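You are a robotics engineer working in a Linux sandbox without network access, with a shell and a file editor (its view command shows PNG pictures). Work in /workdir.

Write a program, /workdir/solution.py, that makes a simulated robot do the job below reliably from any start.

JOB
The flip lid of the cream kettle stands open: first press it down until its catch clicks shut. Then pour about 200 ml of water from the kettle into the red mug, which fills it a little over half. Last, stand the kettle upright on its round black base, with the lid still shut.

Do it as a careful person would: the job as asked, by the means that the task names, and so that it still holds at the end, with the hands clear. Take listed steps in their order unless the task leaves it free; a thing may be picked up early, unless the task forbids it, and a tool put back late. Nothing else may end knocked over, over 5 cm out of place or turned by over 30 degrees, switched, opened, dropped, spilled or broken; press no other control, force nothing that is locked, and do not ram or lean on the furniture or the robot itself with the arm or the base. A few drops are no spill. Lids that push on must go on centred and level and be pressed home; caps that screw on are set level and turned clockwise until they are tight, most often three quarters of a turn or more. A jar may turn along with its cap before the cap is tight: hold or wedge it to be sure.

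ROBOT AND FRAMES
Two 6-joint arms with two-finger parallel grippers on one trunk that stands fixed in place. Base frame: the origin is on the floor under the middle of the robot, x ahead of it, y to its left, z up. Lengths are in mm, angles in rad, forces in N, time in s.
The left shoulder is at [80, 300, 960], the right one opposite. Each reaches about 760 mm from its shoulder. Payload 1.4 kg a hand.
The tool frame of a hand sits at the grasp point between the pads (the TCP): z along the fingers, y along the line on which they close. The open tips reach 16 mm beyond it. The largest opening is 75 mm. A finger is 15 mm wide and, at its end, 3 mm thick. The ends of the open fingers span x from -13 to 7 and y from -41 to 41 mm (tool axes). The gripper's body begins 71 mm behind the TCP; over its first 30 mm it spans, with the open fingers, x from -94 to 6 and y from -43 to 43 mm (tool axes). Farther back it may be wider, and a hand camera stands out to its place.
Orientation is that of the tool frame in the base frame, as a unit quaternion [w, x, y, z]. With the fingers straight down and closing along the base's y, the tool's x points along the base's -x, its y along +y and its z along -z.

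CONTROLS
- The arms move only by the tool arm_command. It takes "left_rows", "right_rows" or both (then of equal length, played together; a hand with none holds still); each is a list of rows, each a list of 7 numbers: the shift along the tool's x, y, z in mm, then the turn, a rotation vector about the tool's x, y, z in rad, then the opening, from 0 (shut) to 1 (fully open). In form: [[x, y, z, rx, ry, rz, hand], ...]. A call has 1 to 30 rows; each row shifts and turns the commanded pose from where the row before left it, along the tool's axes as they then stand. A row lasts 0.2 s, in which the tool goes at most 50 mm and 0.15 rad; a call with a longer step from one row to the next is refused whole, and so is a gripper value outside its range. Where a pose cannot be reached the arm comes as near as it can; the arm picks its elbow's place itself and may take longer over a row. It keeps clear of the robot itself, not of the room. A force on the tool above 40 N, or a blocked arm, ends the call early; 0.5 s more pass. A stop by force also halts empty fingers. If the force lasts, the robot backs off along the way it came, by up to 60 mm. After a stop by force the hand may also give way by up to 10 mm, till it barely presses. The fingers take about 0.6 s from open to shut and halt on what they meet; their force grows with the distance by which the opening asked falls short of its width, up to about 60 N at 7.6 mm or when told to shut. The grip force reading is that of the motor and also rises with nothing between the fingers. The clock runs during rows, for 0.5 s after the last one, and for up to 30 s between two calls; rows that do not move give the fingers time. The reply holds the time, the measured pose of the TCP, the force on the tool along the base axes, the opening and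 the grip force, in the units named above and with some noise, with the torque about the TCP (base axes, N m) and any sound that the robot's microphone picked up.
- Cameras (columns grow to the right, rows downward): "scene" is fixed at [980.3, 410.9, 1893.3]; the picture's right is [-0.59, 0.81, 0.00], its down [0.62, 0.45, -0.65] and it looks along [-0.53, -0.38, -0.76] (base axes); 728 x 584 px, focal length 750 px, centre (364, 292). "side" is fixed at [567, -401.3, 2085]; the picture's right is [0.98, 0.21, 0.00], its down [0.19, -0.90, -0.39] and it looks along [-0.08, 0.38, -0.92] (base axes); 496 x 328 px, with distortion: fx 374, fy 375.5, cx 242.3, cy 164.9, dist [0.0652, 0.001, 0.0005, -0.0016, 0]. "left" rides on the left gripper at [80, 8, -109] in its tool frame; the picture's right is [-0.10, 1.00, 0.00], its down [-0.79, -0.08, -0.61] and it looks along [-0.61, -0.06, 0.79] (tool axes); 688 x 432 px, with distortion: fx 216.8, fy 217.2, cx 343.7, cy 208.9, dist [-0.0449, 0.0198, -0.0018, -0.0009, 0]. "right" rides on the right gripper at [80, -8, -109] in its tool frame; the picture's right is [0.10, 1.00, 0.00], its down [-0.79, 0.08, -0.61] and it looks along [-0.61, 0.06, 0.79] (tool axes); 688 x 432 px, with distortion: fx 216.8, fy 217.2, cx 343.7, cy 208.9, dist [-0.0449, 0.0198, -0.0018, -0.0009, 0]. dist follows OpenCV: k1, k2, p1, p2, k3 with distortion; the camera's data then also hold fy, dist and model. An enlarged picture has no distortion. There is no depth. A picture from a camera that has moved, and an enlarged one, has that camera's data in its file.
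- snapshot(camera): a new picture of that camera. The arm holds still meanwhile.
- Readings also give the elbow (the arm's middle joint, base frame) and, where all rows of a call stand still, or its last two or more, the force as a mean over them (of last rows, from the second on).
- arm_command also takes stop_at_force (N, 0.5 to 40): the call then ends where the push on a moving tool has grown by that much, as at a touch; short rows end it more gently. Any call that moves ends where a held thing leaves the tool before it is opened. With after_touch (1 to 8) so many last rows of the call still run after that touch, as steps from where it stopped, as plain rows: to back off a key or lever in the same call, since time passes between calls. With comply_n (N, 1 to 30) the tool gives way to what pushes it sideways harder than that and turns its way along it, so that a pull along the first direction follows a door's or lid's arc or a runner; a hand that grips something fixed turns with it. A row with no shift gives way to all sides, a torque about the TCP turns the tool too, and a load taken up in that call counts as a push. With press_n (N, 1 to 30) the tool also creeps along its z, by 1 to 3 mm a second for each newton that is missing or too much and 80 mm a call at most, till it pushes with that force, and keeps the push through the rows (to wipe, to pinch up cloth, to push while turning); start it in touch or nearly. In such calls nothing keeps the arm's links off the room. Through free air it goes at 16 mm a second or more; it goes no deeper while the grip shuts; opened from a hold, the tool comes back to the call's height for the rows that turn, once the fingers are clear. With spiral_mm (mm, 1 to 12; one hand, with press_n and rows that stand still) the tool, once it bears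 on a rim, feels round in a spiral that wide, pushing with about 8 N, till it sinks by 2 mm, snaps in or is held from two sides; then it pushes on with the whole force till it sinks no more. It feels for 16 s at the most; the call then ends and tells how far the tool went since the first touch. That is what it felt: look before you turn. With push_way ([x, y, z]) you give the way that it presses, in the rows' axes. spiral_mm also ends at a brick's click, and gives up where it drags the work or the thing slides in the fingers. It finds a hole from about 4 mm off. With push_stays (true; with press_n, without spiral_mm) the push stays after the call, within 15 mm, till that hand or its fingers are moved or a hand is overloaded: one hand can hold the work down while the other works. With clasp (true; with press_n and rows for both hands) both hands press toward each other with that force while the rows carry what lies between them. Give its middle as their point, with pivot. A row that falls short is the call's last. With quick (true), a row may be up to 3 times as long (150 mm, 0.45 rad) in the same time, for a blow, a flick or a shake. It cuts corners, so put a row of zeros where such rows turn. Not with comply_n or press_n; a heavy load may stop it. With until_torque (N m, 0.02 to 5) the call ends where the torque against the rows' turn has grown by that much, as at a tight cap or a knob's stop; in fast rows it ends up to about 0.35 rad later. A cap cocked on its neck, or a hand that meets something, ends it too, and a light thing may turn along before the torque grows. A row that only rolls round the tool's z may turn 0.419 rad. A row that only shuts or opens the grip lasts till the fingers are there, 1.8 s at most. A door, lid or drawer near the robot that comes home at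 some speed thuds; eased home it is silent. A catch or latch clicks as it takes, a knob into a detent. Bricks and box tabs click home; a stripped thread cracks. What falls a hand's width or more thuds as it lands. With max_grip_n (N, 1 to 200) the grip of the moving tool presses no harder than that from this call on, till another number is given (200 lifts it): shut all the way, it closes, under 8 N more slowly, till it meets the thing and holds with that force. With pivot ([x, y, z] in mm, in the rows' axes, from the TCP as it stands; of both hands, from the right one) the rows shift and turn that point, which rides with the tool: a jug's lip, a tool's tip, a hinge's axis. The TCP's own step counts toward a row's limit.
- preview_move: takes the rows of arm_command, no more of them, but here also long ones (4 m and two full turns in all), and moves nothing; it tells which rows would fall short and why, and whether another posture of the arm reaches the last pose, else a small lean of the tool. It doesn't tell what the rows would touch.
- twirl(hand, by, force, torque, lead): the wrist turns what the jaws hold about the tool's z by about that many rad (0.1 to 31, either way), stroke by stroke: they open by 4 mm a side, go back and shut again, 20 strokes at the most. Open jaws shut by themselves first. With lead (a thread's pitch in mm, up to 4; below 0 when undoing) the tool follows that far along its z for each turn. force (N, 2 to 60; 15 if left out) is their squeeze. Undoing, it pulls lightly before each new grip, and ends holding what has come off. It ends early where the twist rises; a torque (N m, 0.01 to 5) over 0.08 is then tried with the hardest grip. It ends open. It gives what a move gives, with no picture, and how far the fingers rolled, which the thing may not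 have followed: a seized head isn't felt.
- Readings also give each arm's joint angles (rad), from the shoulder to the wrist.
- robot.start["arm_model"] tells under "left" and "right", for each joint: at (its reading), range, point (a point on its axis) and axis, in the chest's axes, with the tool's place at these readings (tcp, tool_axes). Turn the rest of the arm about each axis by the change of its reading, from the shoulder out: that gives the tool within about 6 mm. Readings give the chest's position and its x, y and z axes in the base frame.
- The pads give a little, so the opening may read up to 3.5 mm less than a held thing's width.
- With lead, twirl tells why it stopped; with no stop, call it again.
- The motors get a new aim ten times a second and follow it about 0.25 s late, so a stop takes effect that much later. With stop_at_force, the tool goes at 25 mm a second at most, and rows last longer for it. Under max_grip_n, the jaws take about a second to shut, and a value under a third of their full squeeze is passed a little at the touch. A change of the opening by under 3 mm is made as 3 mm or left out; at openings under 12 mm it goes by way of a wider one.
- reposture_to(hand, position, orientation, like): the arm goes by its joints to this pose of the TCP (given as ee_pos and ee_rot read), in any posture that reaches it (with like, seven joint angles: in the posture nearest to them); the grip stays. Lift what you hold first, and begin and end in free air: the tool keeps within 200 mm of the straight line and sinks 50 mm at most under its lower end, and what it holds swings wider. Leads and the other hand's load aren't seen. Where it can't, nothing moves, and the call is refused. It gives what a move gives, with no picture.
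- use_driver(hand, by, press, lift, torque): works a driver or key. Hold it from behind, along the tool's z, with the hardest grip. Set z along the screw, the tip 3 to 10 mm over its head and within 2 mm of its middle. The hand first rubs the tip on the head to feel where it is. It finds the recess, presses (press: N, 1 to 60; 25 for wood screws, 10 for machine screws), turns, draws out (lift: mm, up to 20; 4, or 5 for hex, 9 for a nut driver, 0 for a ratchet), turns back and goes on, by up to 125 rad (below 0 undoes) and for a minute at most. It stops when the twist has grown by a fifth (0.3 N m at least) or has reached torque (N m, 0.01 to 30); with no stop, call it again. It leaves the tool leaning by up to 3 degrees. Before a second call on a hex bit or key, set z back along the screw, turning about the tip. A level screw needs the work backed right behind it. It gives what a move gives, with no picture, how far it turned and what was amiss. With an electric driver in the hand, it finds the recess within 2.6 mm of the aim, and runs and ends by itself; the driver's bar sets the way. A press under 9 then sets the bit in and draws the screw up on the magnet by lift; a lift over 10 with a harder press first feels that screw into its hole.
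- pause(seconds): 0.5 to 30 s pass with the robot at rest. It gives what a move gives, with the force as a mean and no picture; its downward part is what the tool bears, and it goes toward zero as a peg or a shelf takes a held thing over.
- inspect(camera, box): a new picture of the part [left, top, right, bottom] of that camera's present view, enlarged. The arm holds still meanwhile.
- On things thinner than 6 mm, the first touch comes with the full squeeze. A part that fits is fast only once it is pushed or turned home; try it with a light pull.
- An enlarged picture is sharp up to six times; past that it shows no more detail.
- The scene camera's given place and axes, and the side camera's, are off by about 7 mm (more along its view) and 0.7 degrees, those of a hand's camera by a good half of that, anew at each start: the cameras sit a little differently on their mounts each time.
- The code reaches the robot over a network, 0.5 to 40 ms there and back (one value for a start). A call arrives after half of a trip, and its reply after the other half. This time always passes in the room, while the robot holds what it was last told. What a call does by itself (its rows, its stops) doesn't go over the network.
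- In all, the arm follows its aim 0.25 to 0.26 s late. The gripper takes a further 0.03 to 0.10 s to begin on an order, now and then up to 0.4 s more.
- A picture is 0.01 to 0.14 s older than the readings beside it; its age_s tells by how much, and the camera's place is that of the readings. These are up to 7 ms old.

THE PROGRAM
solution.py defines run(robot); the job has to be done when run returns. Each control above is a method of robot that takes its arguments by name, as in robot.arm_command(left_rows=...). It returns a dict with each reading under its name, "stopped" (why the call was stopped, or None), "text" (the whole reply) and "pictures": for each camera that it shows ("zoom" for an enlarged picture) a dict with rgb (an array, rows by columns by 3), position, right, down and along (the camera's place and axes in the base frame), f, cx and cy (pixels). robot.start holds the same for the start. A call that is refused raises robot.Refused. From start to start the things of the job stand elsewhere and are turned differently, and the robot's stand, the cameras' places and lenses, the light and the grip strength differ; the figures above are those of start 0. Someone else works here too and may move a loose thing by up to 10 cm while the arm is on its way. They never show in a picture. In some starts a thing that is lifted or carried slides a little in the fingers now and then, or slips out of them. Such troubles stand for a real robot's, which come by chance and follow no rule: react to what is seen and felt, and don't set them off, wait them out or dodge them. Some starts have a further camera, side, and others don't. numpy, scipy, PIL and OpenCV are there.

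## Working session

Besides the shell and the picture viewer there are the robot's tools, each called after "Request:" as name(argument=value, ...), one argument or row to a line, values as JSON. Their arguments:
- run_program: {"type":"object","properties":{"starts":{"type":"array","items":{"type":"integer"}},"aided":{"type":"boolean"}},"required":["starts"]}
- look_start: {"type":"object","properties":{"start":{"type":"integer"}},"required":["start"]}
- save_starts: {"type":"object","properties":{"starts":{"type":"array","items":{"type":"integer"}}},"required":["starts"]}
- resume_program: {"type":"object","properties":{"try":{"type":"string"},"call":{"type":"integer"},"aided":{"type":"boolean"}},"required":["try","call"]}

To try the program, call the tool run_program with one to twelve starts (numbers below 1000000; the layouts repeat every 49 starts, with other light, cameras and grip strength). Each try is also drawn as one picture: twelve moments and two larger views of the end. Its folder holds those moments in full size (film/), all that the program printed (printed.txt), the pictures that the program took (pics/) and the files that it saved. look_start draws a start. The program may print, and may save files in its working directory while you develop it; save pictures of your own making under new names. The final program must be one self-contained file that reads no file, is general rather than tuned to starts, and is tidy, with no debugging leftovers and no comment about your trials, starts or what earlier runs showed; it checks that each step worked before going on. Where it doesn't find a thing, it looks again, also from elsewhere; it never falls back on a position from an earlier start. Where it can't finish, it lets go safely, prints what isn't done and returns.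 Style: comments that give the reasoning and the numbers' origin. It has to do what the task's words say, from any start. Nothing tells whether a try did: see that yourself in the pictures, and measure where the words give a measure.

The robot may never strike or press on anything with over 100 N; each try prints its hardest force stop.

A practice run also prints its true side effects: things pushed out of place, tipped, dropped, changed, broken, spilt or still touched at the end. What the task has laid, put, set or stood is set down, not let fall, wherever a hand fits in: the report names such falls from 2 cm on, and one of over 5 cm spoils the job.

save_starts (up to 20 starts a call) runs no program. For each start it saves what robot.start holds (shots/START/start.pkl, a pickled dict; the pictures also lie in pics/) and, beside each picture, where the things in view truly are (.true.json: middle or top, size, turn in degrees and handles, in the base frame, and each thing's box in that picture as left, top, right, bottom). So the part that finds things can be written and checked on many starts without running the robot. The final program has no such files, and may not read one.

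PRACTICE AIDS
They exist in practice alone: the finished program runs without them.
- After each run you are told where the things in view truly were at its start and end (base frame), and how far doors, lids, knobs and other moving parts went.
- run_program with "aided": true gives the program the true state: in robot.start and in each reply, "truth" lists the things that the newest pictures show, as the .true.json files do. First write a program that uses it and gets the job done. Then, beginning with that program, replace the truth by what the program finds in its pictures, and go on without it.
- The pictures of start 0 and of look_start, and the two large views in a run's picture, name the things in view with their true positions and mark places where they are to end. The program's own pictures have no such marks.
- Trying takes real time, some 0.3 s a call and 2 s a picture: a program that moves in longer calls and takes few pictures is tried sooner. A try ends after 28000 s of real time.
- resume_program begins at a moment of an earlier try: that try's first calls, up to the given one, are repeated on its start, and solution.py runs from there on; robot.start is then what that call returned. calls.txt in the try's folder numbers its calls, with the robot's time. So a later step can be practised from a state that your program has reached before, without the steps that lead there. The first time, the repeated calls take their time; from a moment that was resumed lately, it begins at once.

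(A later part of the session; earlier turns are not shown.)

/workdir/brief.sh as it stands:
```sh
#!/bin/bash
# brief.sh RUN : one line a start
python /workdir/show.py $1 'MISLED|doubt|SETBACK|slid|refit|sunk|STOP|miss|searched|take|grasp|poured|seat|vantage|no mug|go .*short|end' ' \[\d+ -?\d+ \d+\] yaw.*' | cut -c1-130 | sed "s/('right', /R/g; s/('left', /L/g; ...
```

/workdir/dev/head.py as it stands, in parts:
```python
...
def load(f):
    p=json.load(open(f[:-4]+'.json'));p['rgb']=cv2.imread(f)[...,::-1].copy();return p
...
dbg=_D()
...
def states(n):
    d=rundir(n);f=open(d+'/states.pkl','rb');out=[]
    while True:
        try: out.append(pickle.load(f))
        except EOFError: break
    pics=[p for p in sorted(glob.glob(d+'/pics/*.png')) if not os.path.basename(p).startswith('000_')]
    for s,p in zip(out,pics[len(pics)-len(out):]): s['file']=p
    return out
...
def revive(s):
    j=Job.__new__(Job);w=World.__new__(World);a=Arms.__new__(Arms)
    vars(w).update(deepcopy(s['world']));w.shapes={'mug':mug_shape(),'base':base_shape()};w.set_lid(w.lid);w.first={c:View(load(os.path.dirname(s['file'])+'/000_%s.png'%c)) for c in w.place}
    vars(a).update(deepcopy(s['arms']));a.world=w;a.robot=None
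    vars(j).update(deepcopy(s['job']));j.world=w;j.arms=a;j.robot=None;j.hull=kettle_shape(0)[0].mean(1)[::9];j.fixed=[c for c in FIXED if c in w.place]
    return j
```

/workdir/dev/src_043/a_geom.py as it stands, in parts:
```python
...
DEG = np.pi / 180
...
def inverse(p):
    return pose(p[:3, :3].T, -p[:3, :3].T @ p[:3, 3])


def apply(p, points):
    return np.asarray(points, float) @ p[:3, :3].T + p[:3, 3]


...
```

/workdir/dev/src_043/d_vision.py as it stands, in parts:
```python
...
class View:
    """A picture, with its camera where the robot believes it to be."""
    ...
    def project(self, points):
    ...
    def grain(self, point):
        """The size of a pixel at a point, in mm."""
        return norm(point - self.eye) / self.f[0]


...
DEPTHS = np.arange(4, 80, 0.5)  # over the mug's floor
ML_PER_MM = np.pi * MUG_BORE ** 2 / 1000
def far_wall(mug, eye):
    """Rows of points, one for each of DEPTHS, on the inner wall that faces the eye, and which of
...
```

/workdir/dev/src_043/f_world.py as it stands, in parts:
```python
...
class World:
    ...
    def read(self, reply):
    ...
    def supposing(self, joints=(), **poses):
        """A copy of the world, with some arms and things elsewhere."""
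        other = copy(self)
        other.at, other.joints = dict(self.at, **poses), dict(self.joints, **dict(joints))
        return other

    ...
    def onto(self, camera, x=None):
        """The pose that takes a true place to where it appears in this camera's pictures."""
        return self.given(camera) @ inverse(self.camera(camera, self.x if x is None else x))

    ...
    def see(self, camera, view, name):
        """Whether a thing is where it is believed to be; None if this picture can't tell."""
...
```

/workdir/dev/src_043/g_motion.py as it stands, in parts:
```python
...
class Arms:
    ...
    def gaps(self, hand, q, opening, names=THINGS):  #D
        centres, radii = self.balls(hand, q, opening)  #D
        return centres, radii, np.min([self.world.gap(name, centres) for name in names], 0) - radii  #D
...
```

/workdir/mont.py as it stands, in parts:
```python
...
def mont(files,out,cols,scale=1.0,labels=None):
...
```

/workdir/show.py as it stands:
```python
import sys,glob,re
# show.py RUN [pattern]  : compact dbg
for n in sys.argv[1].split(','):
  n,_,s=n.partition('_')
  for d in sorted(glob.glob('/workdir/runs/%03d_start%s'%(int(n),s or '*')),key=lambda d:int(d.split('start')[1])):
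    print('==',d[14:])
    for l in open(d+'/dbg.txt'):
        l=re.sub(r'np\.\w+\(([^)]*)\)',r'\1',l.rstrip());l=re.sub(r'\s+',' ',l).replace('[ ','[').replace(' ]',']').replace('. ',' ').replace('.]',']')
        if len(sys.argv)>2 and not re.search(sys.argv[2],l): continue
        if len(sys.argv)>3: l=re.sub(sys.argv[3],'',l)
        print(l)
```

Request:
run_program(
  starts=[110,111,112,113,114,115,116,117,118,119,120,121],
)

```text
start 110: the program ran to its end; ended at 205 s after 227 calls; force stops 0; side effects: none; picture: runs/046_start110/film.png
truly, at the start (base frame, mm): kettle lid middle [671.0, -116.0, 1186.0], turned to 81.8 degrees (shut 0.0, open 82.0); kettle middle [649.0, -114.0, 1028.0], turned -7.0 degrees; mug middle [566.0, -324.0, 977.0], turned -157.0 degrees; kettle base middle [487.0, 112.0, 941.0], turned 26.0 degrees; battery pack middle [542.0, 544.0, 966.0], turned 138.0 degrees; cordless drill pack right latch middle [575.0, 521.0, 1000.0], turned to -0.0 degrees (shut 0.0, open 8.0); assembly bench third drawer middle [556.0, 150.0, 762.0], slid to 0.0 (shut 0.0, open 379.0); assembly bench fourth drawer middle [556.0, -450.0, 762.0], slid to 0.0 (shut 0.0, open 379.0); bench sponge middle [650.0, -500.0, 945.0]
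truly, at the end (base frame, mm): kettle lid middle [485.0, 111.0, 1145.0], turned to -0.0 degrees (shut 0.0, open 82.0); kettle middle [457.0, 107.0, 1044.0], turned -170.0 degrees; mug middle [566.0, -324.0, 977.0], turned -156.0 degrees; kettle base middle [487.0, 112.0, 941.0], turned 26.0 degrees; kettle switch middle [417.0, 198.0, 968.0], turned to 0.0 degrees (shut 0.0, open 14.0)
truly, parts that move: kettle lid turns from 0 (shut) to 82 (open) degrees: 81.8 at the start, -0 to 81.8 on the way, -0 at the end; cordless drill pack right latch turns from 0 (shut) to 8 (open) degrees: -0 at the start, -0 to -0 on the way, -0 at the end; assembly bench third drawer slides from 0 (shut) to 379 (open) mm: 0 at the start, 0 to 0 on the way, 0 at the end; assembly bench fourth drawer slides from 0 (shut) to 379 (open) mm: 0 at the start, 0 to 0 on the way, 0 at the end; kettle switch turns from 0 (shut) to 14 (open) degrees: 0 at the start, 0 to 0 on the way, 0 at the end; drilling jig clamp turns from 0 (shut) to 90 (open) degrees: -0 at the start, -0 to -0 on the way, -0 at the end; drilling jig wing screw turns from 0 (shut) to 1440 (open) degrees: 0 at the start, 0 to 0 on the way, 0 at the end; fuse tester test button slides from 0 (shut) to 5 (open) mm: -0 at the start, -0 to -0 on the way, -0 at the end
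Done: the mug holds about 196 ml.

start 111: the program ran to its end; ended at 292 s after 336 calls; force stops 0; side effects: none; picture: runs/046_start111/film.png
truly, at the start (base frame, mm): kettle lid middle [463.0, -3.0, 1186.0], turned to 81.8 degrees (shut 0.0, open 82.0); kettle middle [471.0, -24.0, 1028.0], turned 111.0 degrees; mug middle [561.0, -258.0, 977.0], turned -78.0 degrees; kettle base middle [529.0, 272.0, 941.0], turned 43.0 degrees; assembly bench third drawer middle [556.0, 250.0, 762.0], slid to 0.0 (shut 0.0, open 379.0); kettle switch middle [553.0, 33.0, 952.0], turned to 0.0 degrees (shut 0.0, open 14.0); cordless drill pack right latch middle [575.0, 621.0, 1000.0], turned to -0.0 degrees (shut 0.0, open 8.0); battery pack middle [542.0, 644.0, 966.0], turned 138.0 degrees; bench sponge middle [650.0, -400.0, 945.0]; assembly bench fourth drawer middle [556.0, -350.0, 762.0], slid to 0.0 (shut 0.0, open 379.0)
truly, at the end (base frame, mm): kettle lid middle [531.0, 267.0, 1145.0], turned to -0.0 degrees (shut 0.0, open 82.0); kettle middle [548.0, 245.0, 1044.0], turned -51.0 degrees; mug middle [561.0, -258.0, 977.0], turned -78.0 degrees; kettle base middle [529.0, 273.0, 941.0], turned 43.0 degrees; kettle switch middle [488.0, 166.0, 968.0], turned to 0.0 degrees (shut 0.0, open 14.0)
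truly, parts that move: kettle lid turns from 0 (shut) to 82 (open) degrees: 81.8 at the start, -0 to 81.8 on the way, -0 at the end; assembly bench third drawer slides from 0 (shut) to 379 (open) mm: 0 at the start, 0 to 0 on the way, 0 at the end; kettle switch turns from 0 (shut) to 14 (open) degrees: 0 at the start, 0 to 0 on the way, 0 at the end; cordless drill pack right latch turns from 0 (shut) to 8 (open) degrees: -0 at the start, -0 to -0 on the way, -0 at the end; assembly bench fourth drawer slides from 0 (shut) to 379 (open) mm: 0 at the start, 0 to 0 on the way, 0 at the end; impact driver spindle turns from 0 (shut) to 360 (open) degrees: -0 at the start, -0 to -0 on the way, -0 at the end; drilling jig clamp turns from 0 (shut) to 90 (open) degrees: -0 at the start, -0 to -0 on the way, -0 at the end; fuse tester test button slides from 0 (shut) to 5 (open) mm: -0 at the start, -0 to -0 on the way, -0 at the end
Trouble with standing the kettle on its base: the kettle has slipped out of the fingers
Done: the mug holds about 197 ml.

start 112: the program ran to its end; ended at 220 s after 257 calls; force stops 0; side effects: none; picture: runs/046_start112/film.png
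truly, at the start (base frame, mm): kettle lid middle [587.0, 38.0, 1186.0], turned to 81.8 degrees (shut 0.0, open 82.0); kettle middle [609.0, 41.0, 1028.0], turned -172.0 degrees; mug middle [571.0, -242.0, 977.0], turned -6.0 degrees; kettle base middle [665.0, 300.0, 941.0], turned -66.0 degrees; kettle switch middle [572.0, 133.0, 952.0], turned to 0.0 degrees (shut 0.0, open 14.0); brass nipple middle [600.0, 428.0, 758.0], turned -90.0 degrees; assembly bench third drawer middle [656.0, 300.0, 762.0], slid to 0.0 (shut 0.0, open 379.0); assembly bench fourth drawer middle [656.0, -300.0, 762.0], slid to 0.0 (shut 0.0, open 379.0)
truly, at the end (base frame, mm): kettle lid middle [668.0, 305.0, 1145.0], turned to -0.0 degrees (shut 0.0, open 82.0); kettle middle [666.0, 333.0, 1044.0], turned 95.0 degrees; mug middle [571.0, -242.0, 977.0], turned -6.0 degrees; kettle base middle [665.0, 300.0, 941.0], turned -66.0 degrees
truly, parts that move: kettle lid turns from 0 (shut) to 82 (open) degrees: 81.8 at the start, -0 to 81.8 on the way, -0 at the end; kettle switch turns from 0 (shut) to 14 (open) degrees: 0 at the start, 0 to 0 on the way, 0 at the end; assembly bench third drawer slides from 0 (shut) to 379 (open) mm: 0 at the start, 0 to 0 on the way, 0 at the end; assembly bench fourth drawer slides from 0 (shut) to 379 (open) mm: 0 at the start, 0 to 0 on the way, 0 at the end; drilling jig clamp turns from 0 (shut) to 90 (open) degrees: -0 at the start, -0 to -0 on the way, -0 at the end; cordless drill pack right latch turns from 0 (shut) to 8 (open) degrees: -0 at the start, -0 to -0 on the way, -0 at the end; impact driver spindle turns from 0 (shut) to 360 (open) degrees: -0 at the start, -0 to -0 on the way, -0 at the end; impact driver trigger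 slides from 0 (shut) to 8 (open) mm: -0 at the start, -0 to -0 on the way, -0 at the end
Done: the mug holds about 201 ml.

start 113: the program ran to its end; ended at 237 s after 256 calls; force stops 0; side effects: none; picture: runs/046_start113/film.png
truly, at the start (base frame, mm): kettle lid middle [567.0, 23.0, 1186.0], turned to 81.8 degrees (shut 0.0, open 82.0); kettle middle [586.0, 32.0, 1028.0], turned -156.0 degrees; mug middle [577.0, -163.0, 977.0], turned 154.0 degrees; kettle base middle [643.0, 278.0, 941.0], turned 10.0 degrees; kettle switch middle [525.0, 111.0, 952.0], turned to 0.0 degrees (shut 0.0, open 14.0); brass nipple middle [600.0, 428.0, 758.0], turned -90.0 degrees; assembly bench fourth drawer middle [656.0, -300.0, 762.0], slid to 0.0 (shut 0.0, open 379.0); assembly bench third drawer middle [656.0, 300.0, 762.0], slid to 0.0 (shut 0.0, open 379.0)
truly, at the end (base frame, mm): kettle lid middle [643.0, 282.0, 1145.0], turned to -0.0 degrees (shut 0.0, open 82.0); kettle middle [650.0, 309.0, 1044.0], turned 75.0 degrees; mug middle [577.0, -163.0, 977.0], turned 154.0 degrees; kettle base middle [643.0, 278.0, 941.0], turned 10.0 degrees
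truly, parts that move: kettle lid turns from 0 (shut) to 82 (open) degrees: 81.8 at the start, -0 to 81.8 on the way, -0 at the end; kettle switch turns from 0 (shut) to 14 (open) degrees: 0 at the start, 0 to 0 on the way, 0 at the end; assembly bench fourth drawer slides from 0 (shut) to 379 (open) mm: 0 at the start, 0 to 0 on the way, 0 at the end; assembly bench third drawer slides from 0 (shut) to 379 (open) mm: 0 at the start, 0 to 0 on the way, 0 at the end; drilling jig clamp turns from 0 (shut) to 90 (open) degrees: -0 at the start, -0 to -0 on the way, -0 at the end; impact driver spindle turns from 0 (shut) to 360 (open) degrees: -0 at the start, -0 to -0 on the way, -0 at the end; impact driver trigger slides from 0 (shut) to 8 (open) mm: -0 at the start, -0 to -0 on the way, -0 at the end
Done: the mug holds about 197 ml.

start 114: the program ran to its end; ended at 204 s after 250 calls; force stops 0; side effects: none; picture: runs/046_start114/film.png
truly, at the start (base frame, mm): kettle lid middle [543.0, 2.0, 1186.0], turned to 81.8 degrees (shut 0.0, open 82.0); kettle middle [546.0, -20.0, 1028.0], turned 97.0 degrees; mug middle [422.0, -266.0, 977.0], turned -48.0 degrees; kettle base middle [509.0, 269.0, 941.0], turned -61.0 degrees; assembly bench third drawer middle [556.0, 250.0, 762.0], slid to 0.0 (shut 0.0, open 379.0); cordless drill pack right latch middle [575.0, 621.0, 1000.0], turned to -0.0 degrees (shut 0.0, open 8.0); battery pack middle [542.0, 644.0, 966.0], turned 138.0 degrees; bench sponge middle [650.0, -400.0, 945.0]; assembly bench fourth drawer middle [556.0, -350.0, 762.0], slid to 0.0 (shut 0.0, open 379.0); kettle switch middle [640.0, 15.0, 952.0], turned to 0.0 degrees (shut 0.0, open 14.0)
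truly, at the end (base frame, mm): kettle lid middle [514.0, 263.0, 1145.0], turned to -0.0 degrees (shut 0.0, open 82.0); kettle middle [527.0, 238.0, 1044.0], turned -61.0 degrees; mug middle [422.0, -266.0, 977.0], turned -48.0 degrees; kettle base middle [509.0, 269.0, 941.0], turned -61.0 degrees; kettle switch middle [455.0, 170.0, 968.0], turned to 0.0 degrees (shut 0.0, open 14.0)
truly, parts that move: kettle lid turns from 0 (shut) to 82 (open) degrees: 81.8 at the start, -0 to 81.8 on the way, -0 at the end; assembly bench third drawer slides from 0 (shut) to 379 (open) mm: 0 at the start, 0 to 0 on the way, 0 at the end; cordless drill pack right latch turns from 0 (shut) to 8 (open) degrees: -0 at the start, -0 to -0 on the way, -0 at the end; assembly bench fourth drawer slides from 0 (shut) to 379 (open) mm: 0 at the start, 0 to 0 on the way, 0 at the end; kettle switch turns from 0 (shut) to 14 (open) degrees: 0 at the start, 0 to 0 on the way, 0 at the end; drilling jig clamp turns from 0 (shut) to 90 (open) degrees: -0 at the start, -0 to -0 on the way, -0 at the end; fuse tester test button slides from 0 (shut) to 5 (open) mm: -0 at the start, -0 to -0 on the way, -0 at the end; impact driver spindle turns from 0 (shut) to 360 (open) degrees: -0 at the start, -0 to -0 on the way, -0 at the end
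Done: the mug holds about 201 ml.

start 115: the program ran to its end; ended at 270 s after 291 calls; force stops 0; side effects: none; picture: runs/046_start115/film.png
truly, at the start (base frame, mm): kettle lid middle [472.0, -54.0, 1186.0], turned to 81.8 degrees (shut 0.0, open 82.0); kettle middle [467.0, -33.0, 1028.0], turned -78.0 degrees; mug middle [524.0, -279.0, 977.0], turned 144.0 degrees; kettle base middle [533.0, 265.0, 941.0], turned 77.0 degrees; assembly bench third drawer middle [556.0, 300.0, 762.0], slid to 0.0 (shut 0.0, open 379.0); kettle switch middle [378.0, -76.0, 952.0], turned to 0.0 degrees (shut 0.0, open 14.0); bench sponge middle [650.0, -350.0, 945.0]; assembly bench fourth drawer middle [556.0, -300.0, 762.0], slid to 0.0 (shut 0.0, open 379.0)
truly, at the end (base frame, mm): kettle lid middle [533.0, 266.0, 1145.0], turned to -0.0 degrees (shut 0.0, open 82.0); kettle middle [541.0, 293.0, 1044.0], turned 74.0 degrees; mug middle [524.0, -279.0, 977.0], turned 144.0 degrees; kettle base middle [533.0, 265.0, 941.0], turned 77.0 degrees
truly, parts that move: kettle lid turns from 0 (shut) to 82 (open) degrees: 81.8 at the start, -0 to 81.8 on the way, -0 at the end; assembly bench third drawer slides from 0 (shut) to 379 (open) mm: 0 at the start, 0 to 0 on the way, 0 at the end; kettle switch turns from 0 (shut) to 14 (open) degrees: 0 at the start, 0 to 0 on the way, 0 at the end; assembly bench fourth drawer slides from 0 (shut) to 379 (open) mm: 0 at the start, 0 to 0 on the way, 0 at the end; impact driver spindle turns from 0 (shut) to 360 (open) degrees: -0 at the start, -0 to -0 on the way, -0 at the end; cordless drill pack right latch turns from 0 (shut) to 8 (open) degrees: -0 at the start, -0 to -0 on the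 way, -0 at the end; impact driver trigger slides from 0 (shut) to 8 (open) mm: -0 at the start, -0 to -0 on the way, -0 at the end; cordless drill trigger slides from 0 (shut) to 8 (open) mm: -0 at the start, -0 to -0 on the way, -0 at the end
Done: the mug holds about 209 ml.

start 116: the program ran to its end; ended at 205 s after 252 calls; force stops 0; side effects: none; picture: runs/046_start116/film.png
truly, at the start (base frame, mm): kettle lid middle [464.0, -69.0, 1186.0], turned to 81.8 degrees (shut 0.0, open 82.0); kettle middle [486.0, -68.0, 1028.0], turned -177.0 degrees; mug middle [416.0, -252.0, 977.0], turned -89.0 degrees; kettle base middle [539.0, 217.0, 941.0], turned 135.0 degrees; kettle switch middle [457.0, 28.0, 952.0], turned to 0.0 degrees (shut 0.0, open 14.0); battery pack middle [542.0, 594.0, 966.0], turned 138.0 degrees; cordless drill pack right latch middle [575.0, 571.0, 1000.0], turned to -0.0 degrees (shut 0.0, open 8.0); assembly bench third drawer middle [556.0, 200.0, 762.0], slid to 0.0 (shut 0.0, open 379.0); bench sponge middle [650.0, -450.0, 945.0]; assembly bench fourth drawer middle [556.0, -400.0, 762.0], slid to 0.0 (shut 0.0, open 379.0)
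truly, at the end (base frame, mm): kettle lid middle [535.0, 214.0, 1145.0], turned to -0.0 degrees (shut 0.0, open 82.0); kettle middle [508.0, 217.0, 1044.0], turned 175.0 degrees; mug middle [416.0, -252.0, 977.0], turned -89.0 degrees; kettle base middle [539.0, 217.0, 941.0], turned 135.0 degrees; kettle switch middle [492.0, 315.0, 968.0], turned to 0.0 degrees (shut 0.0, open 14.0)
truly, parts that move: kettle lid turns from 0 (shut) to 82 (open) degrees: 81.8 at the start, -0 to 81.8 on the way, -0 at the end; kettle switch turns from 0 (shut) to 14 (open) degrees: 0 at the start, 0 to 0 on the way, 0 at the end; cordless drill pack right latch turns from 0 (shut) to 8 (open) degrees: -0 at the start, -0 to -0 on the way, -0 at the end; assembly bench third drawer slides from 0 (shut) to 379 (open) mm: 0 at the start, 0 to 0 on the way, 0 at the end; assembly bench fourth drawer slides from 0 (shut) to 379 (open) mm: 0 at the start, 0 to 0 on the way, 0 at the end; drilling jig clamp turns from 0 (shut) to 90 (open) degrees: -0 at the start, -0 to -0 on the way, -0 at the end; impact driver spindle turns from 0 (shut) to 360 (open) degrees: -0 at the start, -0 to -0 on the way, -0 at the end
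Done: the mug holds about 201 ml.

start 117: the program ran to its end; ended at 183 s after 226 calls; force stops 0; side effects: none; picture: runs/046_start117/film.png
truly, at the start (base frame, mm): kettle lid middle [509.0, -18.0, 1186.0], turned to 81.8 degrees (shut 0.0, open 82.0); kettle middle [531.0, -17.0, 1028.0], turned -178.0 degrees; mug middle [456.0, -195.0, 977.0], turned 15.0 degrees; kettle base middle [417.0, 212.0, 941.0], turned 123.0 degrees; kettle switch middle [504.0, 79.0, 952.0], turned to 0.0 degrees (shut 0.0, open 14.0); assembly bench third drawer middle [506.0, 250.0, 762.0], slid to 0.0 (shut 0.0, open 379.0); bench sponge middle [600.0, -400.0, 945.0]; cordless drill pack right latch middle [525.0, 621.0, 1000.0], turned to -0.0 degrees (shut 0.0, open 8.0); assembly bench fourth drawer middle [506.0, -350.0, 762.0], slid to 0.0 (shut 0.0, open 379.0); battery pack middle [492.0, 644.0, 966.0], turned 138.0 degrees; cartridge fuse middle [660.0, -360.0, 941.0], turned -106.0 degrees
truly, at the end (base frame, mm): kettle lid middle [411.0, 212.0, 1145.0], turned to -0.0 degrees (shut 0.0, open 82.0); kettle middle [384.0, 208.0, 1044.0], turned -170.0 degrees; mug middle [456.0, -195.0, 977.0], turned 15.0 degrees; kettle base middle [417.0, 212.0, 941.0], turned 122.0 degrees; kettle switch middle [344.0, 299.0, 968.0], turned to 0.0 degrees (shut 0.0, open 14.0)
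truly, parts that move: kettle lid turns from 0 (shut) to 82 (open) degrees: 81.8 at the start, -0 to 81.8 on the way, -0 at the end; kettle switch turns from 0 (shut) to 14 (open) degrees: 0 at the start, 0 to 0 on the way, 0 at the end; assembly bench third drawer slides from 0 (shut) to 379 (open) mm: 0 at the start, 0 to 0 on the way, 0 at the end; cordless drill pack right latch turns from 0 (shut) to 8 (open) degrees: -0 at the start, -0 to -0 on the way, -0 at the end; assembly bench fourth drawer slides from 0 (shut) to 379 (open) mm: 0 at the start, 0 to 0 on the way, 0 at the end; drilling jig clamp turns from 0 (shut) to 90 (open) degrees: -0 at the start, -0 to -0 on the way, -0 at the end; drilling jig wing screw turns from 0 (shut) to 1440 (open) degrees: 0 at the start, 0 to 0 on the way, 0 at the end; fuse tester test button slides from 0 (shut) to 5 (open) mm: -0 at the start, -0 to -0 on the way, -0 at the end
Done: the mug holds about 198 ml.

start 118: the program ran to its end; ended at 206 s after 230 calls; force stops 0; side effects: none; picture: runs/046_start118/film.png
truly, at the start (base frame, mm): kettle lid middle [453.0, -75.0, 1186.0], turned to 81.8 degrees (shut 0.0, open 82.0); kettle middle [452.0, -53.0, 1028.0], turned -88.0 degrees; mug middle [463.0, -271.0, 977.0], turned -77.0 degrees; kettle base middle [427.0, 256.0, 941.0], turned -107.0 degrees; assembly bench third drawer middle [506.0, 250.0, 762.0], slid to 0.0 (shut 0.0, open 379.0); bench sponge middle [600.0, -400.0, 945.0]; kettle switch middle [356.0, -80.0, 952.0], turned to 0.0 degrees (shut 0.0, open 14.0); cordless drill pack right latch middle [525.0, 621.0, 1000.0], turned to -0.0 degrees (shut 0.0, open 8.0); assembly bench fourth drawer middle [506.0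, -350.0, 762.0], slid to 0.0 (shut 0.0, open 379.0); battery pack middle [492.0, 644.0, 966.0], turned 138.0 degrees; cartridge fuse middle [660.0, -360.0, 941.0], turned -106.0 degrees; link wire middle [649.0, -594.0, 933.0], turned 2.0 degrees
truly, at the end (base frame, mm): kettle lid middle [422.0, 258.0, 1145.0], turned to -0.0 degrees (shut 0.0, open 82.0); kettle middle [395.0, 251.0, 1044.0], turned -163.0 degrees; mug middle [463.0, -271.0, 977.0], turned -77.0 degrees; kettle base middle [427.0, 256.0, 941.0], turned -107.0 degrees; kettle switch middle [344.0, 336.0, 968.0], turned to 0.0 degrees (shut 0.0, open 14.0)
truly, parts that move: kettle lid turns from 0 (shut) to 82 (open) degrees: 81.8 at the start, -0 to 81.8 on the way, -0 at the end; assembly bench third drawer slides from 0 (shut) to 379 (open) mm: 0 at the start, 0 to 0 on the way, 0 at the end; kettle switch turns from 0 (shut) to 14 (open) degrees: 0 at the start, 0 to 0 on the way, 0 at the end; cordless drill pack right latch turns from 0 (shut) to 8 (open) degrees: -0 at the start, -0 to -0 on the way, -0 at the end; assembly bench fourth drawer slides from 0 (shut) to 379 (open) mm: 0 at the start, 0 to 0 on the way, 0 at the end; drilling jig clamp turns from 0 (shut) to 90 (open) degrees: -0 at the start, -0 to -0 on the way, -0 at the end
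Done: the mug holds about 194 ml.

start 119: the program ran to its end; ended at 243 s after 264 calls; force stops 0; side effects: none; picture: runs/046_start119/film.png
truly, at the start (base frame, mm): kettle lid middle [621.0, -40.0, 1186.0], turned to 81.8 degrees (shut 0.0, open 82.0); kettle middle [599.0, -38.0, 1028.0], turned -9.0 degrees; mug middle [476.0, -328.0, 977.0], turned -25.0 degrees; kettle base middle [567.0, 213.0, 941.0], turned -156.0 degrees; assembly bench third drawer middle [556.0, 200.0, 762.0], slid to 0.0 (shut 0.0, open 379.0); battery pack middle [542.0, 594.0, 966.0], turned 138.0 degrees; cordless drill pack right latch middle [575.0, 571.0, 1000.0], turned to -0.0 degrees (shut 0.0, open 8.0); bench sponge middle [650.0, -450.0, 945.0]; assembly bench fourth drawer middle [556.0, -400.0, 762.0], slid to 0.0 (shut 0.0, open 379.0)
truly, at the end (base frame, mm): kettle lid middle [566.0, 216.0, 1145.0], turned to -0.0 degrees (shut 0.0, open 82.0); kettle middle [580.0, 239.0, 1044.0], turned 59.0 degrees; mug middle [476.0, -328.0, 977.0], turned -25.0 degrees; kettle base middle [567.0, 213.0, 941.0], turned -157.0 degrees
truly, parts that move: kettle lid turns from 0 (shut) to 82 (open) degrees: 81.8 at the start, -0 to 81.8 on the way, -0 at the end; assembly bench third drawer slides from 0 (shut) to 379 (open) mm: 0 at the start, 0 to 0 on the way, 0 at the end; cordless drill pack right latch turns from 0 (shut) to 8 (open) degrees: -0 at the start, -0 to -0 on the way, -0 at the end; assembly bench fourth drawer slides from 0 (shut) to 379 (open) mm: 0 at the start, 0 to 0 on the way, 0 at the end; kettle switch turns from 0 (shut) to 14 (open) degrees: 0 at the start, 0 to 0 on the way, 0 at the end; drilling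 jig clamp turns from 0 (shut) to 90 (open) degrees: -0 at the start, -0 to -0 on the way, -0 at the end; drilling jig wing screw turns from 0 (shut) to 1440 (open) degrees: 0 at the start, 0 to 0 on the way, 0 at the end; impact driver spindle turns from 0 (shut) to 360 (open) degrees: -0 at the start, -0 to -0 on the way, -0 at the end
Done: the mug holds about 199 ml.

start 120: the program ran to its end; ended at 160 s after 202 calls; force stops 0; side effects: none; picture: runs/046_start120/film.png
truly, at the start (base frame, mm): kettle lid middle [511.0, -34.0, 1186.0], turned to 81.8 degrees (shut 0.0, open 82.0); kettle middle [533.0, -34.0, 1028.0], turned 177.0 degrees; mug middle [550.0, -272.0, 977.0], turned -37.0 degrees; kettle base middle [518.0, 192.0, 941.0], turned 42.0 degrees; brass nipple middle [550.0, 328.0, 758.0], turned -90.0 degrees; brass elbow middle [563.0, 258.0, 746.0], turned -90.0 degrees; M12 x 50 hex bolt middle [550.0, 390.0, 757.0], turned -90.0 degrees; kettle switch middle [514.0, 63.0, 952.0], turned to 0.0 degrees (shut 0.0, open 14.0); assembly bench third drawer middle [606.0, 200.0, 762.0], slid to 0.0 (shut 0.0, open 379.0); assembly bench fourth drawer middle [606.0, -400.0, 762.0], slid to 0.0 (shut 0.0, open 379.0); combination spanner middle [680.0, -272.0, 732.0], turned 0.0 degrees; combination spanner middle [680.0, -334.0, 732.0], turned 0.0 degrees; battery pack middle [592.0, 594.0, 966.0], turned 138.0 degrees; bench sponge middle [700.0, -450.0, 945.0]; cordless drill pack right latch middle [625.0, 571.0, 1000.0], turned to -0.0 degrees (shut 0.0, open 8.0); combination spanner middle [680.0, -458.0, 732.0], turned 0.0 degrees
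truly, at the end (base frame, mm): kettle lid middle [510.0, 194.0, 1145.0], turned to -0.0 degrees (shut 0.0, open 82.0); kettle middle [482.0, 195.0, 1044.0], turned 180.0 degrees; mug middle [550.0, -272.0, 977.0], turned -37.0 degrees; kettle base middle [518.0, 192.0, 941.0], turned 42.0 degrees; kettle switch middle [458.0, 291.0, 968.0], turned to 0.0 degrees (shut 0.0, open 14.0)
truly, parts that move: kettle lid turns from 0 (shut) to 82 (open) degrees: 81.8 at the start, -0 to 81.8 on the way, -0 at the end; kettle switch turns from 0 (shut) to 14 (open) degrees: 0 at the start, 0 to 0 on the way, 0 at the end; assembly bench third drawer slides from 0 (shut) to 379 (open) mm: 0 at the start, 0 to 0 on the way, 0 at the end; assembly bench fourth drawer slides from 0 (shut) to 379 (open) mm: 0 at the start, 0 to 0 on the way, 0 at the end; cordless drill pack right latch turns from 0 (shut) to 8 (open) degrees: -0 at the start, -0 to -0 on the way, -0 at the end
Done: the mug holds about 201 ml.

start 121: the program ran to its end; ended at 191 s after 214 calls; force stops 0; side effects: none; picture: runs/046_start121/film.png
truly, at the start (base frame, mm): kettle lid middle [641.0, -72.0, 1186.0], turned to 81.8 degrees (shut 0.0, open 82.0); kettle middle [619.0, -70.0, 1028.0], turned -7.0 degrees; mug middle [574.0, -354.0, 977.0], turned 3.0 degrees; kettle base middle [561.0, 184.0, 941.0], turned -39.0 degrees; assembly bench third drawer middle [556.0, 200.0, 762.0], slid to 0.0 (shut 0.0, open 379.0); battery pack middle [542.0, 594.0, 966.0], turned 138.0 degrees; cordless drill pack right latch middle [575.0, 571.0, 1000.0], turned to -0.0 degrees (shut 0.0, open 8.0); bench sponge middle [650.0, -450.0, 945.0]; assembly bench fourth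 drawer middle [556.0, -400.0, 762.0], slid to 0.0 (shut 0.0, open 379.0)
truly, at the end (base frame, mm): kettle lid middle [561.0, 184.0, 1145.0], turned to -0.0 degrees (shut 0.0, open 82.0); kettle middle [563.0, 156.0, 1044.0], turned -84.0 degrees; mug middle [574.0, -354.0, 977.0], turned 3.0 degrees; kettle base middle [561.0, 184.0, 941.0], turned -39.0 degrees; kettle switch middle [470.0, 122.0, 968.0], turned to 0.0 degrees (shut 0.0, open 14.0)
truly, parts that move: kettle lid turns from 0 (shut) to 82 (open) degrees: 81.8 at the start, -0 to 81.8 on the way, -0 at the end; assembly bench third drawer slides from 0 (shut) to 379 (open) mm: 0 at the start, 0 to 0 on the way, 0 at the end; cordless drill pack right latch turns from 0 (shut) to 8 (open) degrees: -0 at the start, -0 to -0 on the way, -0 at the end; assembly bench fourth drawer slides from 0 (shut) to 379 (open) mm: 0 at the start, 0 to 0 on the way, 0 at the end; kettle switch turns from 0 (shut) to 14 (open) degrees: 0 at the start, 0 to 0 on the way, 0 at the end; drilling jig clamp turns from 0 (shut) to 90 (open) degrees: -0 at the start, -0 to -0 on the way, -0 at the end; drilling jig wing screw turns from 0 (shut) to 1440 (open) degrees: 0 at the start, 0 to 0 on the way, 0 at the end; fuse tester test button slides from 0 (shut) to 5 (open) mm: -0 at the start, -0 to -0 on the way, -0 at the end
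Done: the mug holds about 197 ml.
```

```bash
cd /workdir; ./brief.sh 46 | sed 's/|seat \[[^]]*\]//g' | cut -c1-900; cat > dev/lastzoom.py <<'E'
exec(open('/workdir/dev/head.py').read())
ims=[];lab=[]
for d in sorted(glob.glob('/workdir/runs/%03d_start*'%int(sys.argv[1]))):
    n='%s_%s'%(sys.argv[1],d.split('start')[1])
    L=[l.split() for l in open(d+'/dbg.txt') if ' poured ' in l]
    if not L: continue
    c=int(L[-1][0]);s=[s for s in states(n) if s['kind']=='inspect' and s['calls']<=c][-1]
    j=revive(s);w=j.world.supposing();p=load(s['file']);v=View(p);w.see(s['camera'],v,'mug')
    wall,shown=far_wall(w.onto(s['camera'])@w.at['mug'],v.eye);im=p['rgb'][...,::-1].copy()
    for ml,col in((170,(255,0,0)),(200,(0,160,0)),(230,(255,0,0))):
        i=np.searchsorted(DEPTHS*ML_PER_MM,ml)
        for u in v.project(wall[i][[2,6,18,22]]): cv2.circle(im,tuple(int(x) for x in u),3,col,-1)
    u=v.project(apply(w.onto(s['camera'])@w.at['mug'],[0,0,80]));r=int(55/v.grain(w.at['mug'][:3,3]))
    im=cv2.getRectSubPix(im,(2*r,2*r),tuple(map(float,u)));ims.append(cv2.resize(im,(360,360)));lab.append('%s %s %s'%(d.split('start')[1],L[-1][3],L[-1][4]))
mont(ims,'/workdir/v/a.png',4,1,lab)
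E
python dev/lastzoom.py 46
```

```text
== 046_start110|vantage 13 left|take R-1) x R-30, 95)|take R-1) -0.44 R-25, 30)|take R-1) 1.00 False|w 20.4 slid -7|vantage 15 left|poured left 196 196|seated? [5.7 -2.8 1] lean 0.4 True|seated? [-0.5 0.6 1] lean 0.4 True|end [-2.1 0.8 1.7]|seated? [-1.2 0.6 1.1] lean 0.5 False
== 046_start111|vantage 18 scene|take R-1) 0.92 False|w 20.2 slid -4|vantage 18 scene|doubt False [False, False]|searched right kettle True|poured scene 197 194|take L-1) 1.00 False|w 20.2 slid -2|STOP left stopped in row 16 (left hand): the held thing left the tool; the commanded pose is the measured one stopped|SETBACK the kettle has slipped out of the fingers|miss scene kettle [380 0.2 4.32]|refit True|take L-1) -0.44 L30, -100)|take L1) x L-20, -50)|take L1) 1.00 False|w 20.3 slid -4|seated? [-5.7 0.1 -0.2] lean 0.2 True|seated? [2.1 -4.1 -0] lean 0.2 True|seated? [5.6 -0.4 -0.2] lean 0.4 True|seated? [0.3 2.4 0.2] lean 0.1 True|end [0.1 3.1 0.4]|seated? [0.3 3.3 0.1] lean 0.1 False
== 046_start112|vantage 18 scene|take R-1) x L-25, -15)|take R-1) 1.00 False|w 20.3 slid -6|miss right base [47 0.43 0.07]|refit False|vantage 18 scene|miss right base [52 0.48 10.28]|refit False|poured scene 201 194|take L-1) 1.00 False|w 20.2 slid -4|seated? [7.8 -1.9 -0.7] lean 1.8 True|seated? [-2.7 -0.6 0.2] lean 0.9 True|end [-3.9 -0.4 0.8]|seated? [-3.5 -0.8 0.8] lean 0.4 False
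== 046_start113|miss left base [113 0.83 30.25]|refit True|vantage 18 left|take R-1) x L-5, -45)|take R-1) 1.00 False|w 20.2 slid -6|vantage 18 left|poured left 197 195|take L-1) 1.00 False|w 20.2 slid -2|seated? [3.7 0.1 2.9] lean 0.8 True|end [1.5 -1 1.6]|seated? [2.7 0.3 2.8] lean 0.4 False
== 046_start114|vantage 18 scene|take R-1) 1.00 False|w 20.2 slid -3|vantage 18 scene|poured scene 201 200|take L1) 1.00 False|w 20.8 slid -6|seated? [-1.9 3.5 0.7] lean 0.3 True|end [-3 4.1 0.6]|seated? [-2.5 3.3 0.8] lean 0.2 False
== 046_start115|vantage 15 left|take R-1) x R80, -95)|take R-1) 0.56 False|miss scene kettle [396 0.48 0.55]|refit True|take R-1) -3.95 L-45, -40)|take R-1) 0.68 False|w 20.1 slid -2|vantage 18 left|poured left 209 209|take L-1) 1.00 False|w 20.1 slid -3|seated? [2.2 2.6 0.7] lean 0.8 True|end [1.6 3.1 1.3]|seated? [1.4 3.2 0.4] lean 0.3 False
== 046_start116|vantage 18 scene|take R-1) -0.23 R60, -80)|take R-1) 0.99 False|w 20.2 slid -5|vantage 18 scene|poured scene 201 201|seated? [-1.8 -6.2 0.7] lean 0.7 True|seated? [0 -5 -0.4] lean 1.3 True|seated? [-0.4 3 0.6] lean 0.3 True|end [-1.9 4 0.9]|seated? [-0.7 3.1 2.2] lean 0.8 False
== 046_start117|vantage 18 scene|take R-1) -1.35 R20, -30)|take R-1) 1.00 False|w 20.2 slid -3|vantage 18 scene|poured scene 198 197|seated? [5.3 0.4 0.5] lean 0.2 True|seated? [2 -0.1 -0] lean 0.3 True|end [0.6 -0.7 -0.1]|seated? [1.6 -0.9 1] lean 0.6 False
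== 046_start118|vantage 17 left|take R-1) x R70, -85)|take R-1) -0.07 R60, -70)|take R-1) 1.00 False|w 20.2 slid -3|vantage 18 left|poured left 194 194|seated? [5.6 1.9 0.3] lean 1.3 True|seated? [1.2 -2.2 0.7] lean 0.5 True|end [0.6 -4.1 0.7]|seated? [1 -3.8 1.2] lean 0.6 False
== 046_start119|vantage 15 left|take R-1) x R-20, 95)|take R-1) -0.15 R-20, 25)|take R-1) 1.00 False|w 20.7 slid -3|vantage 18 left|poured left 199 199|miss scene kettle [363 0.47 1.6]|take L-1) 1.00 False|w 20.2 slid -3|seated? [3.8 0.6 0.8] lean 0.7 True|end [3 1.1 2.1]|seated? [2.9 0.8 1.5] lean 0.2 False
== 046_start120|vantage 18 scene|take R-1) 0.88 False|w 20.6 slid -6|vantage 18 scene|poured scene 201 201|seated? [4 -1.6 0.7] lean 0.2 True|end [4 -1.7 0.3]|seated? [5.2 -2.2 1.2] lean 0.5 False
== 046_start121|vantage 11 left|take R1) x R40, -60)|take R1) 1.00 False|w 20.6 slid -2|vantage 18 left|poured left 197 193|seated? [3.9 -3.1 -1.4] lean 0.3 True|seated? [2.9 -1.1 -1.2] lean 0.2 True|end [1.1 -1.1 -0.3]|seated? [0.6 -2.3 -0.3] lean 0.3 False
```

View /workdir/v/a.png

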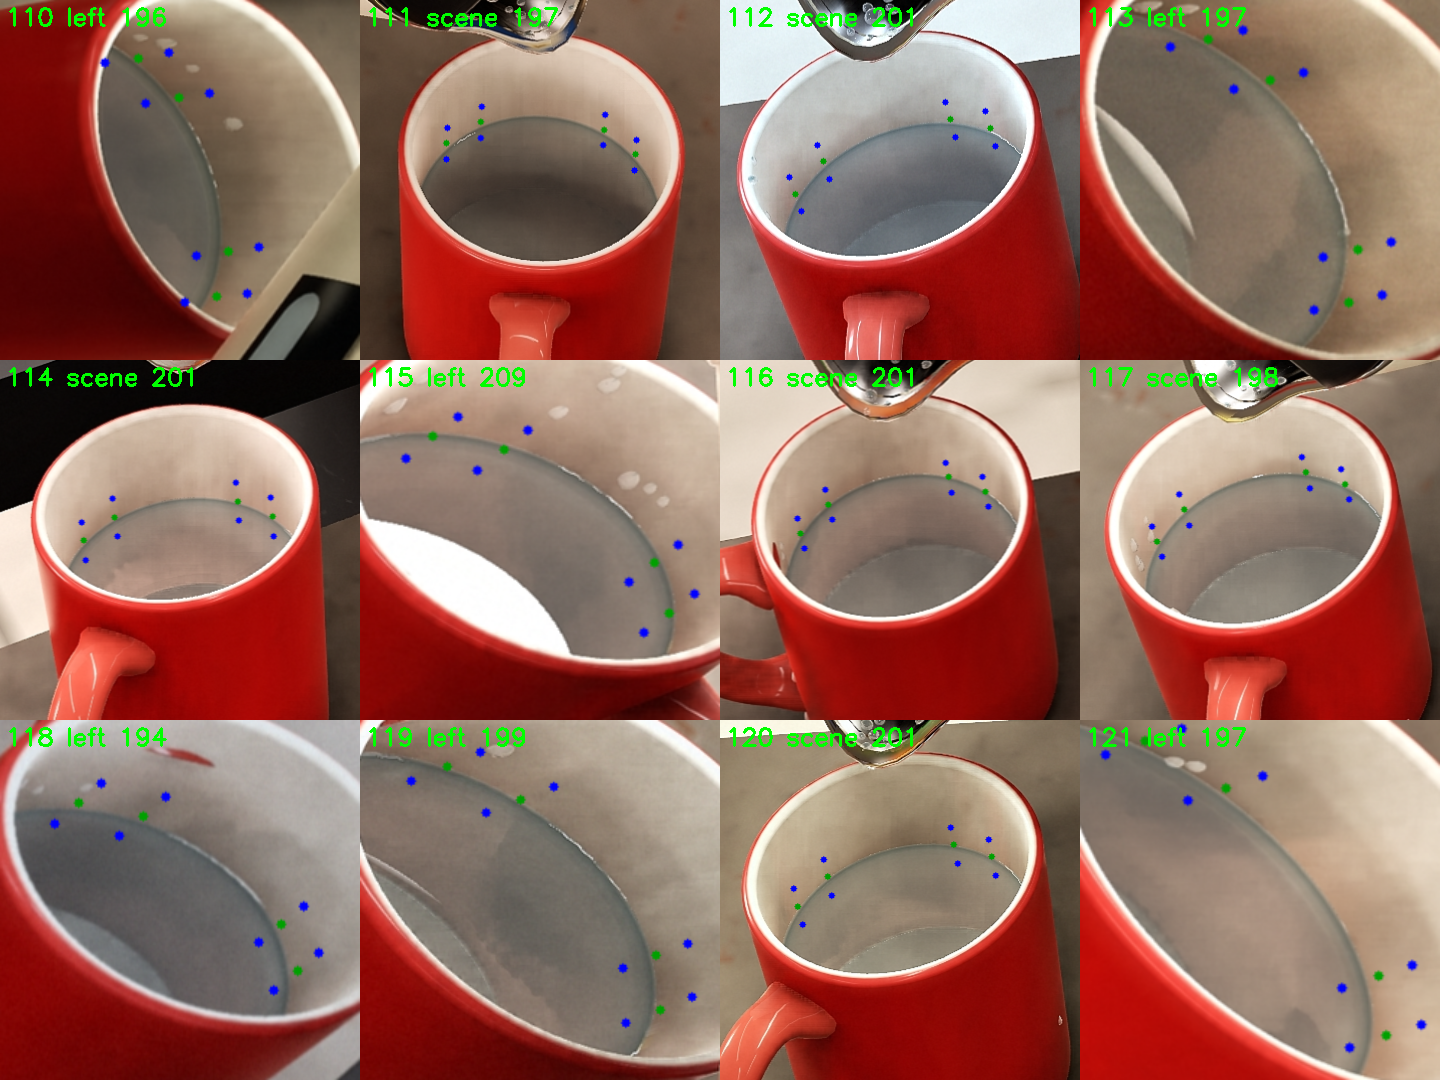

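```bash
cd /workdir && sed -n 1,22p runs/046_start115/dbg.txt | cut -c1-150; echo; grep -v " pour [0-9][0-9]" runs/046_start111/dbg.txt | sed -n 8,45p | cut -c1-190; grep -h "fingers clear" runs/046_*/dbg.txt | awk '{printf "%s ",$NF}'
```

```text
4 20s found [456.  -0. 929.] yaw -78.6 tilt -0.1 side -0.1
4 20s lid plan 182 right True [ 0.63  0.75 -0.21] [ 0.6  -0.64 -0.49]
8 28s approach ['kettle'] [453.  -2. 929.] yaw -78.6 tilt -0.1 side -0.2
11 34s heard: : click
14 37s swept click=True [453.  -2. 930.] yaw -78.6 tilt -0.0 side 0.0
15 37s lid edges 38 4
16 37s pour 0.109 145.0
16 37s vantage 15 left
17 37s take ('right', -1) now -36.16 ('right', 80, -95)
22 44s approach ['kettle'] [455.  -3. 930.] yaw -78.8 tilt -0.5 side -0.3
28 49s pinch w 21.7 [455.  -3. 930.] yaw -78.8 tilt -0.5 side -0.3
34 59s spun [452.  -4. 930.] yaw -169.8 tilt -0.0 side -0.1
35 59s take ('right', -1) now 0.56 False
37 65s   miss scene kettle [396.     0.48   0.55]
37 65s refit True
39 67s approach ['kettle'] [451.  -5. 930.] yaw -155.2 tilt 0.0 side -0.2
40 67s take ('right', -1) now -3.95 ('left', -45, -40)
45 78s approach ['kettle'] [451.  -4. 930.] yaw -155.0 tilt -0.0 side -0.2
49 82s pinch w 21.7 [451.  -4. 930.] yaw -154.9 tilt 0.0 side -0.2
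55 89s spun [450.  -5. 930.] yaw 172.9 tilt -0.0 side 0.0
56 89s take ('right', -1) now 0.68 False
61 100s approach ['kettle'] [450.  -5. 930.] yaw 173.1 tilt 0.0 side -0.1

16 36s vantage 18 scene
17 36s take ('right', -1) now 0.92 False
22 46s approach ['base', 'kettle'] [478. -52. 930.] yaw 110.3 tilt 0.0 side -0.0
37 56s grasp w 20.2 slid -4 [478. -51. 930.] yaw 110.3 tilt -0.1 side -0.0 grip [-0.3 -6.2  0.3 -0.2 -1.1 -0.5]
38 56s pour 0.146 150.0
40 64s    dq [ 0.1  3.9  2.6  8.8 -2.7 -2.1] model [ 0.   3.1  3.1  7.3 -2.3 -1.5] q [ 0. -0. 91. 13. 68. 53.]
44 65s carried [ 365. -131. 1081.] yaw 152.1 tilt 65.1 side -0.5 off [-0.4 -1.6 -3.4  0.5 -0.1  2.1] grip [-1.7 -8.8  2.  -0.9 -1.4 -1.6]
44 65s pour 0.136 150.0
44 65s vantage 18 scene
186 144s doubt False [False, False]
186 144s searched right kettle True
186 144s poured scene 197 194 [ 360. -142. 1062.] yaw 157.1 tilt 66.9 side 1.2 grip [ -5.3 -22.7  13.8 -13.1  -0.8  -7.7]
187 144s seat [ 166.   420.1 -116.2]
187 144s base {('left', 1): np.float64(1.0), ('left', -1): np.float64(1.0), ('right', 1): np.float64(-36.16), ('right', -1): np.float64(-36.16)}
187 144s set down 74 [1.] [0.8]
189 155s    dq [ 0.1 -0.4  0.4  0.2 -0.4  0.2] model [ 0.   3.3  2.1  2.4 -0.7  6.8] q [ 59.  37.  90. -41. -62.  -4.]
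193 156s carried [441. -11. 929.] yaw 93.5 tilt 0.1 side 0.5 off [-9.2 -0.8 -1.2  0.1  0.5 -1.5] grip [ -5.4 -23.9  14.1 -13.6  -0.8  -7.4]
199 162s fingers clear by 6
200 163s let go [440. -12. 931.] yaw 92.7 tilt -0.2 side 0.3
201 163s take ('left', -1) now 1.00 False
206 173s approach ['kettle'] [440. -11. 931.] yaw 92.9 tilt -0.4 side 0.1
222 183s grasp w 20.2 slid -2 [440. -11. 930.] yaw 92.5 tilt -0.1 side 0.0 grip [ 0.1 -0.9 -1.4 -0.  -0.5  0.4]
223 183s seat [ 83.3 290.4  16. ]
223 183s base {('left', 1): np.float64(1.0), ('left', -1): np.float64(1.0), ('right', 1): np.float64(-36.16), ('right', -1): np.float64(-36.16)}
224 188s STOP left stopped in row 16 (left hand): the held thing left the tool; the commanded pose is now the measured one stopped in row 16 (left hand): the held thing left the tool; the co
225 188s    dq [ 0.   0.   0.   0.1  0.1 -0.1] model [ 0.   3.5  3.3 11.6 -0.7  6.8] q [ -3.   4.  91.  -9. -16.  -3.]
225 188s SETBACK the kettle has slipped out of the fingers
230 192s   miss scene kettle [380.     0.2    4.32]
230 192s refit True
232 195s fingers clear by 95
233 196s let go [581. 111. 930.] yaw 52.3 tilt 0.0 side -0.0
236 199s seat [-59.7 169.   16.2]
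236 199s base {('left', 1): np.float64(1.0), ('left', -1): np.float64(1.0), ('right', 1): np.float64(-36.16), ('right', -1): np.float64(-36.16)}
237 199s take ('left', -1) now -0.44 ('left', 30, -100)
242 204s approach ['kettle'] [581. 112. 929.] yaw 52.2 tilt 0.0 side -0.0
246 208s pinch w 22.7 [581. 112. 929.] yaw 52.2 tilt 0.0 side -0.0
252 219s spun [588. 113. 930.] yaw -41.0 tilt -0.1 side 0.1
253 219s take ('left', 1) now -36.16 ('left', -20, -50)
18 6 95 19 13 17 15 20 17 18 16 20 19 18 17 16 17 17 17 
```

```bash
cd /workdir && cat > /tmp/t3.py <<'E'
exec(open('/workdir/dev/head.py').read())
S=states('46_115')
a=[s for s in S if s['calls']==34][0];b=[s for s in S if s['calls']==36][0]
print([(s['calls'],s['camera']) for s in S if 28<s['calls']<41])
j=revive(a);q0=a['world']['joints']['right'];q1=b['arms']['command']['right'];print((q0/DEG).round(),(q1/DEG).round(),(b['world']['joints']['right']/DEG).round())
q=np.linspace(q0,q1,21);c,r,g=j.arms.gaps('right',q,0.8,('kettle',))
for i in range(21): print(i,g[i].min().round(),g[i].argmin(),apply(inverse(j.world.at['kettle']),c[i,g[i].argmin()]).round())
mont([s['file'] for s in S if 30<s['calls']<39],'/workdir/v/a.png',3,0.8)
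E
python /tmp/t3.py; sed -n 28,40p runs/046_start115/calls.txt
```

```text
[(31, 'scene'), (33, 'right'), (34, 'scene'), (36, 'scene'), (38, 'right'), (39, 'scene')]
[ 61.  17.  72.  27. -74.  27.] [ 12.   9.  94.  73.  78. -85.] [ 12.   9.  94.  73.  77. -85.]
0 30.0 0 [ 12. -47. 242.]
1 8.0 0 [  6. -41. 220.]
2 -14.0 0 [  5. -34. 198.]
3 -36.0 0 [  6. -26. 176.]
4 -54.0 0 [  9. -18. 157.]
5 -59.0 0 [ 15.  -9. 139.]
6 -55.0 0 [ 24.   0. 122.]
7 -45.0 0 [ 34.   9. 108.]
8 -33.0 8 [ 12.  46. 186.]
9 -30.0 8 [ 14.  50. 173.]
10 -31.0 9 [ 11.  36. 191.]
11 -38.0 9 [ 17.  40. 182.]
12 -32.0 9 [ 24.  44. 176.]
13 -25.0 9 [ 32.  48. 173.]
14 -16.0 9 [ 41.  53. 173.]
15 -6.0 9 [ 49.  58. 176.]
16 5.0 9 [ 57.  65. 182.]
17 16.0 9 [ 64.  73. 191.]
18 24.0 6 [ 86.  69. 123.]
19 28.0 5 [ 93.  53. 121.]
20 32.0 5 [ 93.  55. 139.]
28 49.1 s arm_command
29 54.9 s arm_command
30 55.8 s arm_command
31 56.9 s arm_command
32 56.9 s snapshot
33 59.0 s pause
34 59.0 s snapshot
35 59.4 s snapshot
36 64.9 s arm_command
37 64.9 s snapshot
38 67.0 s pause
39 67.0 s snapshot
40 67.4 s snapshot
```

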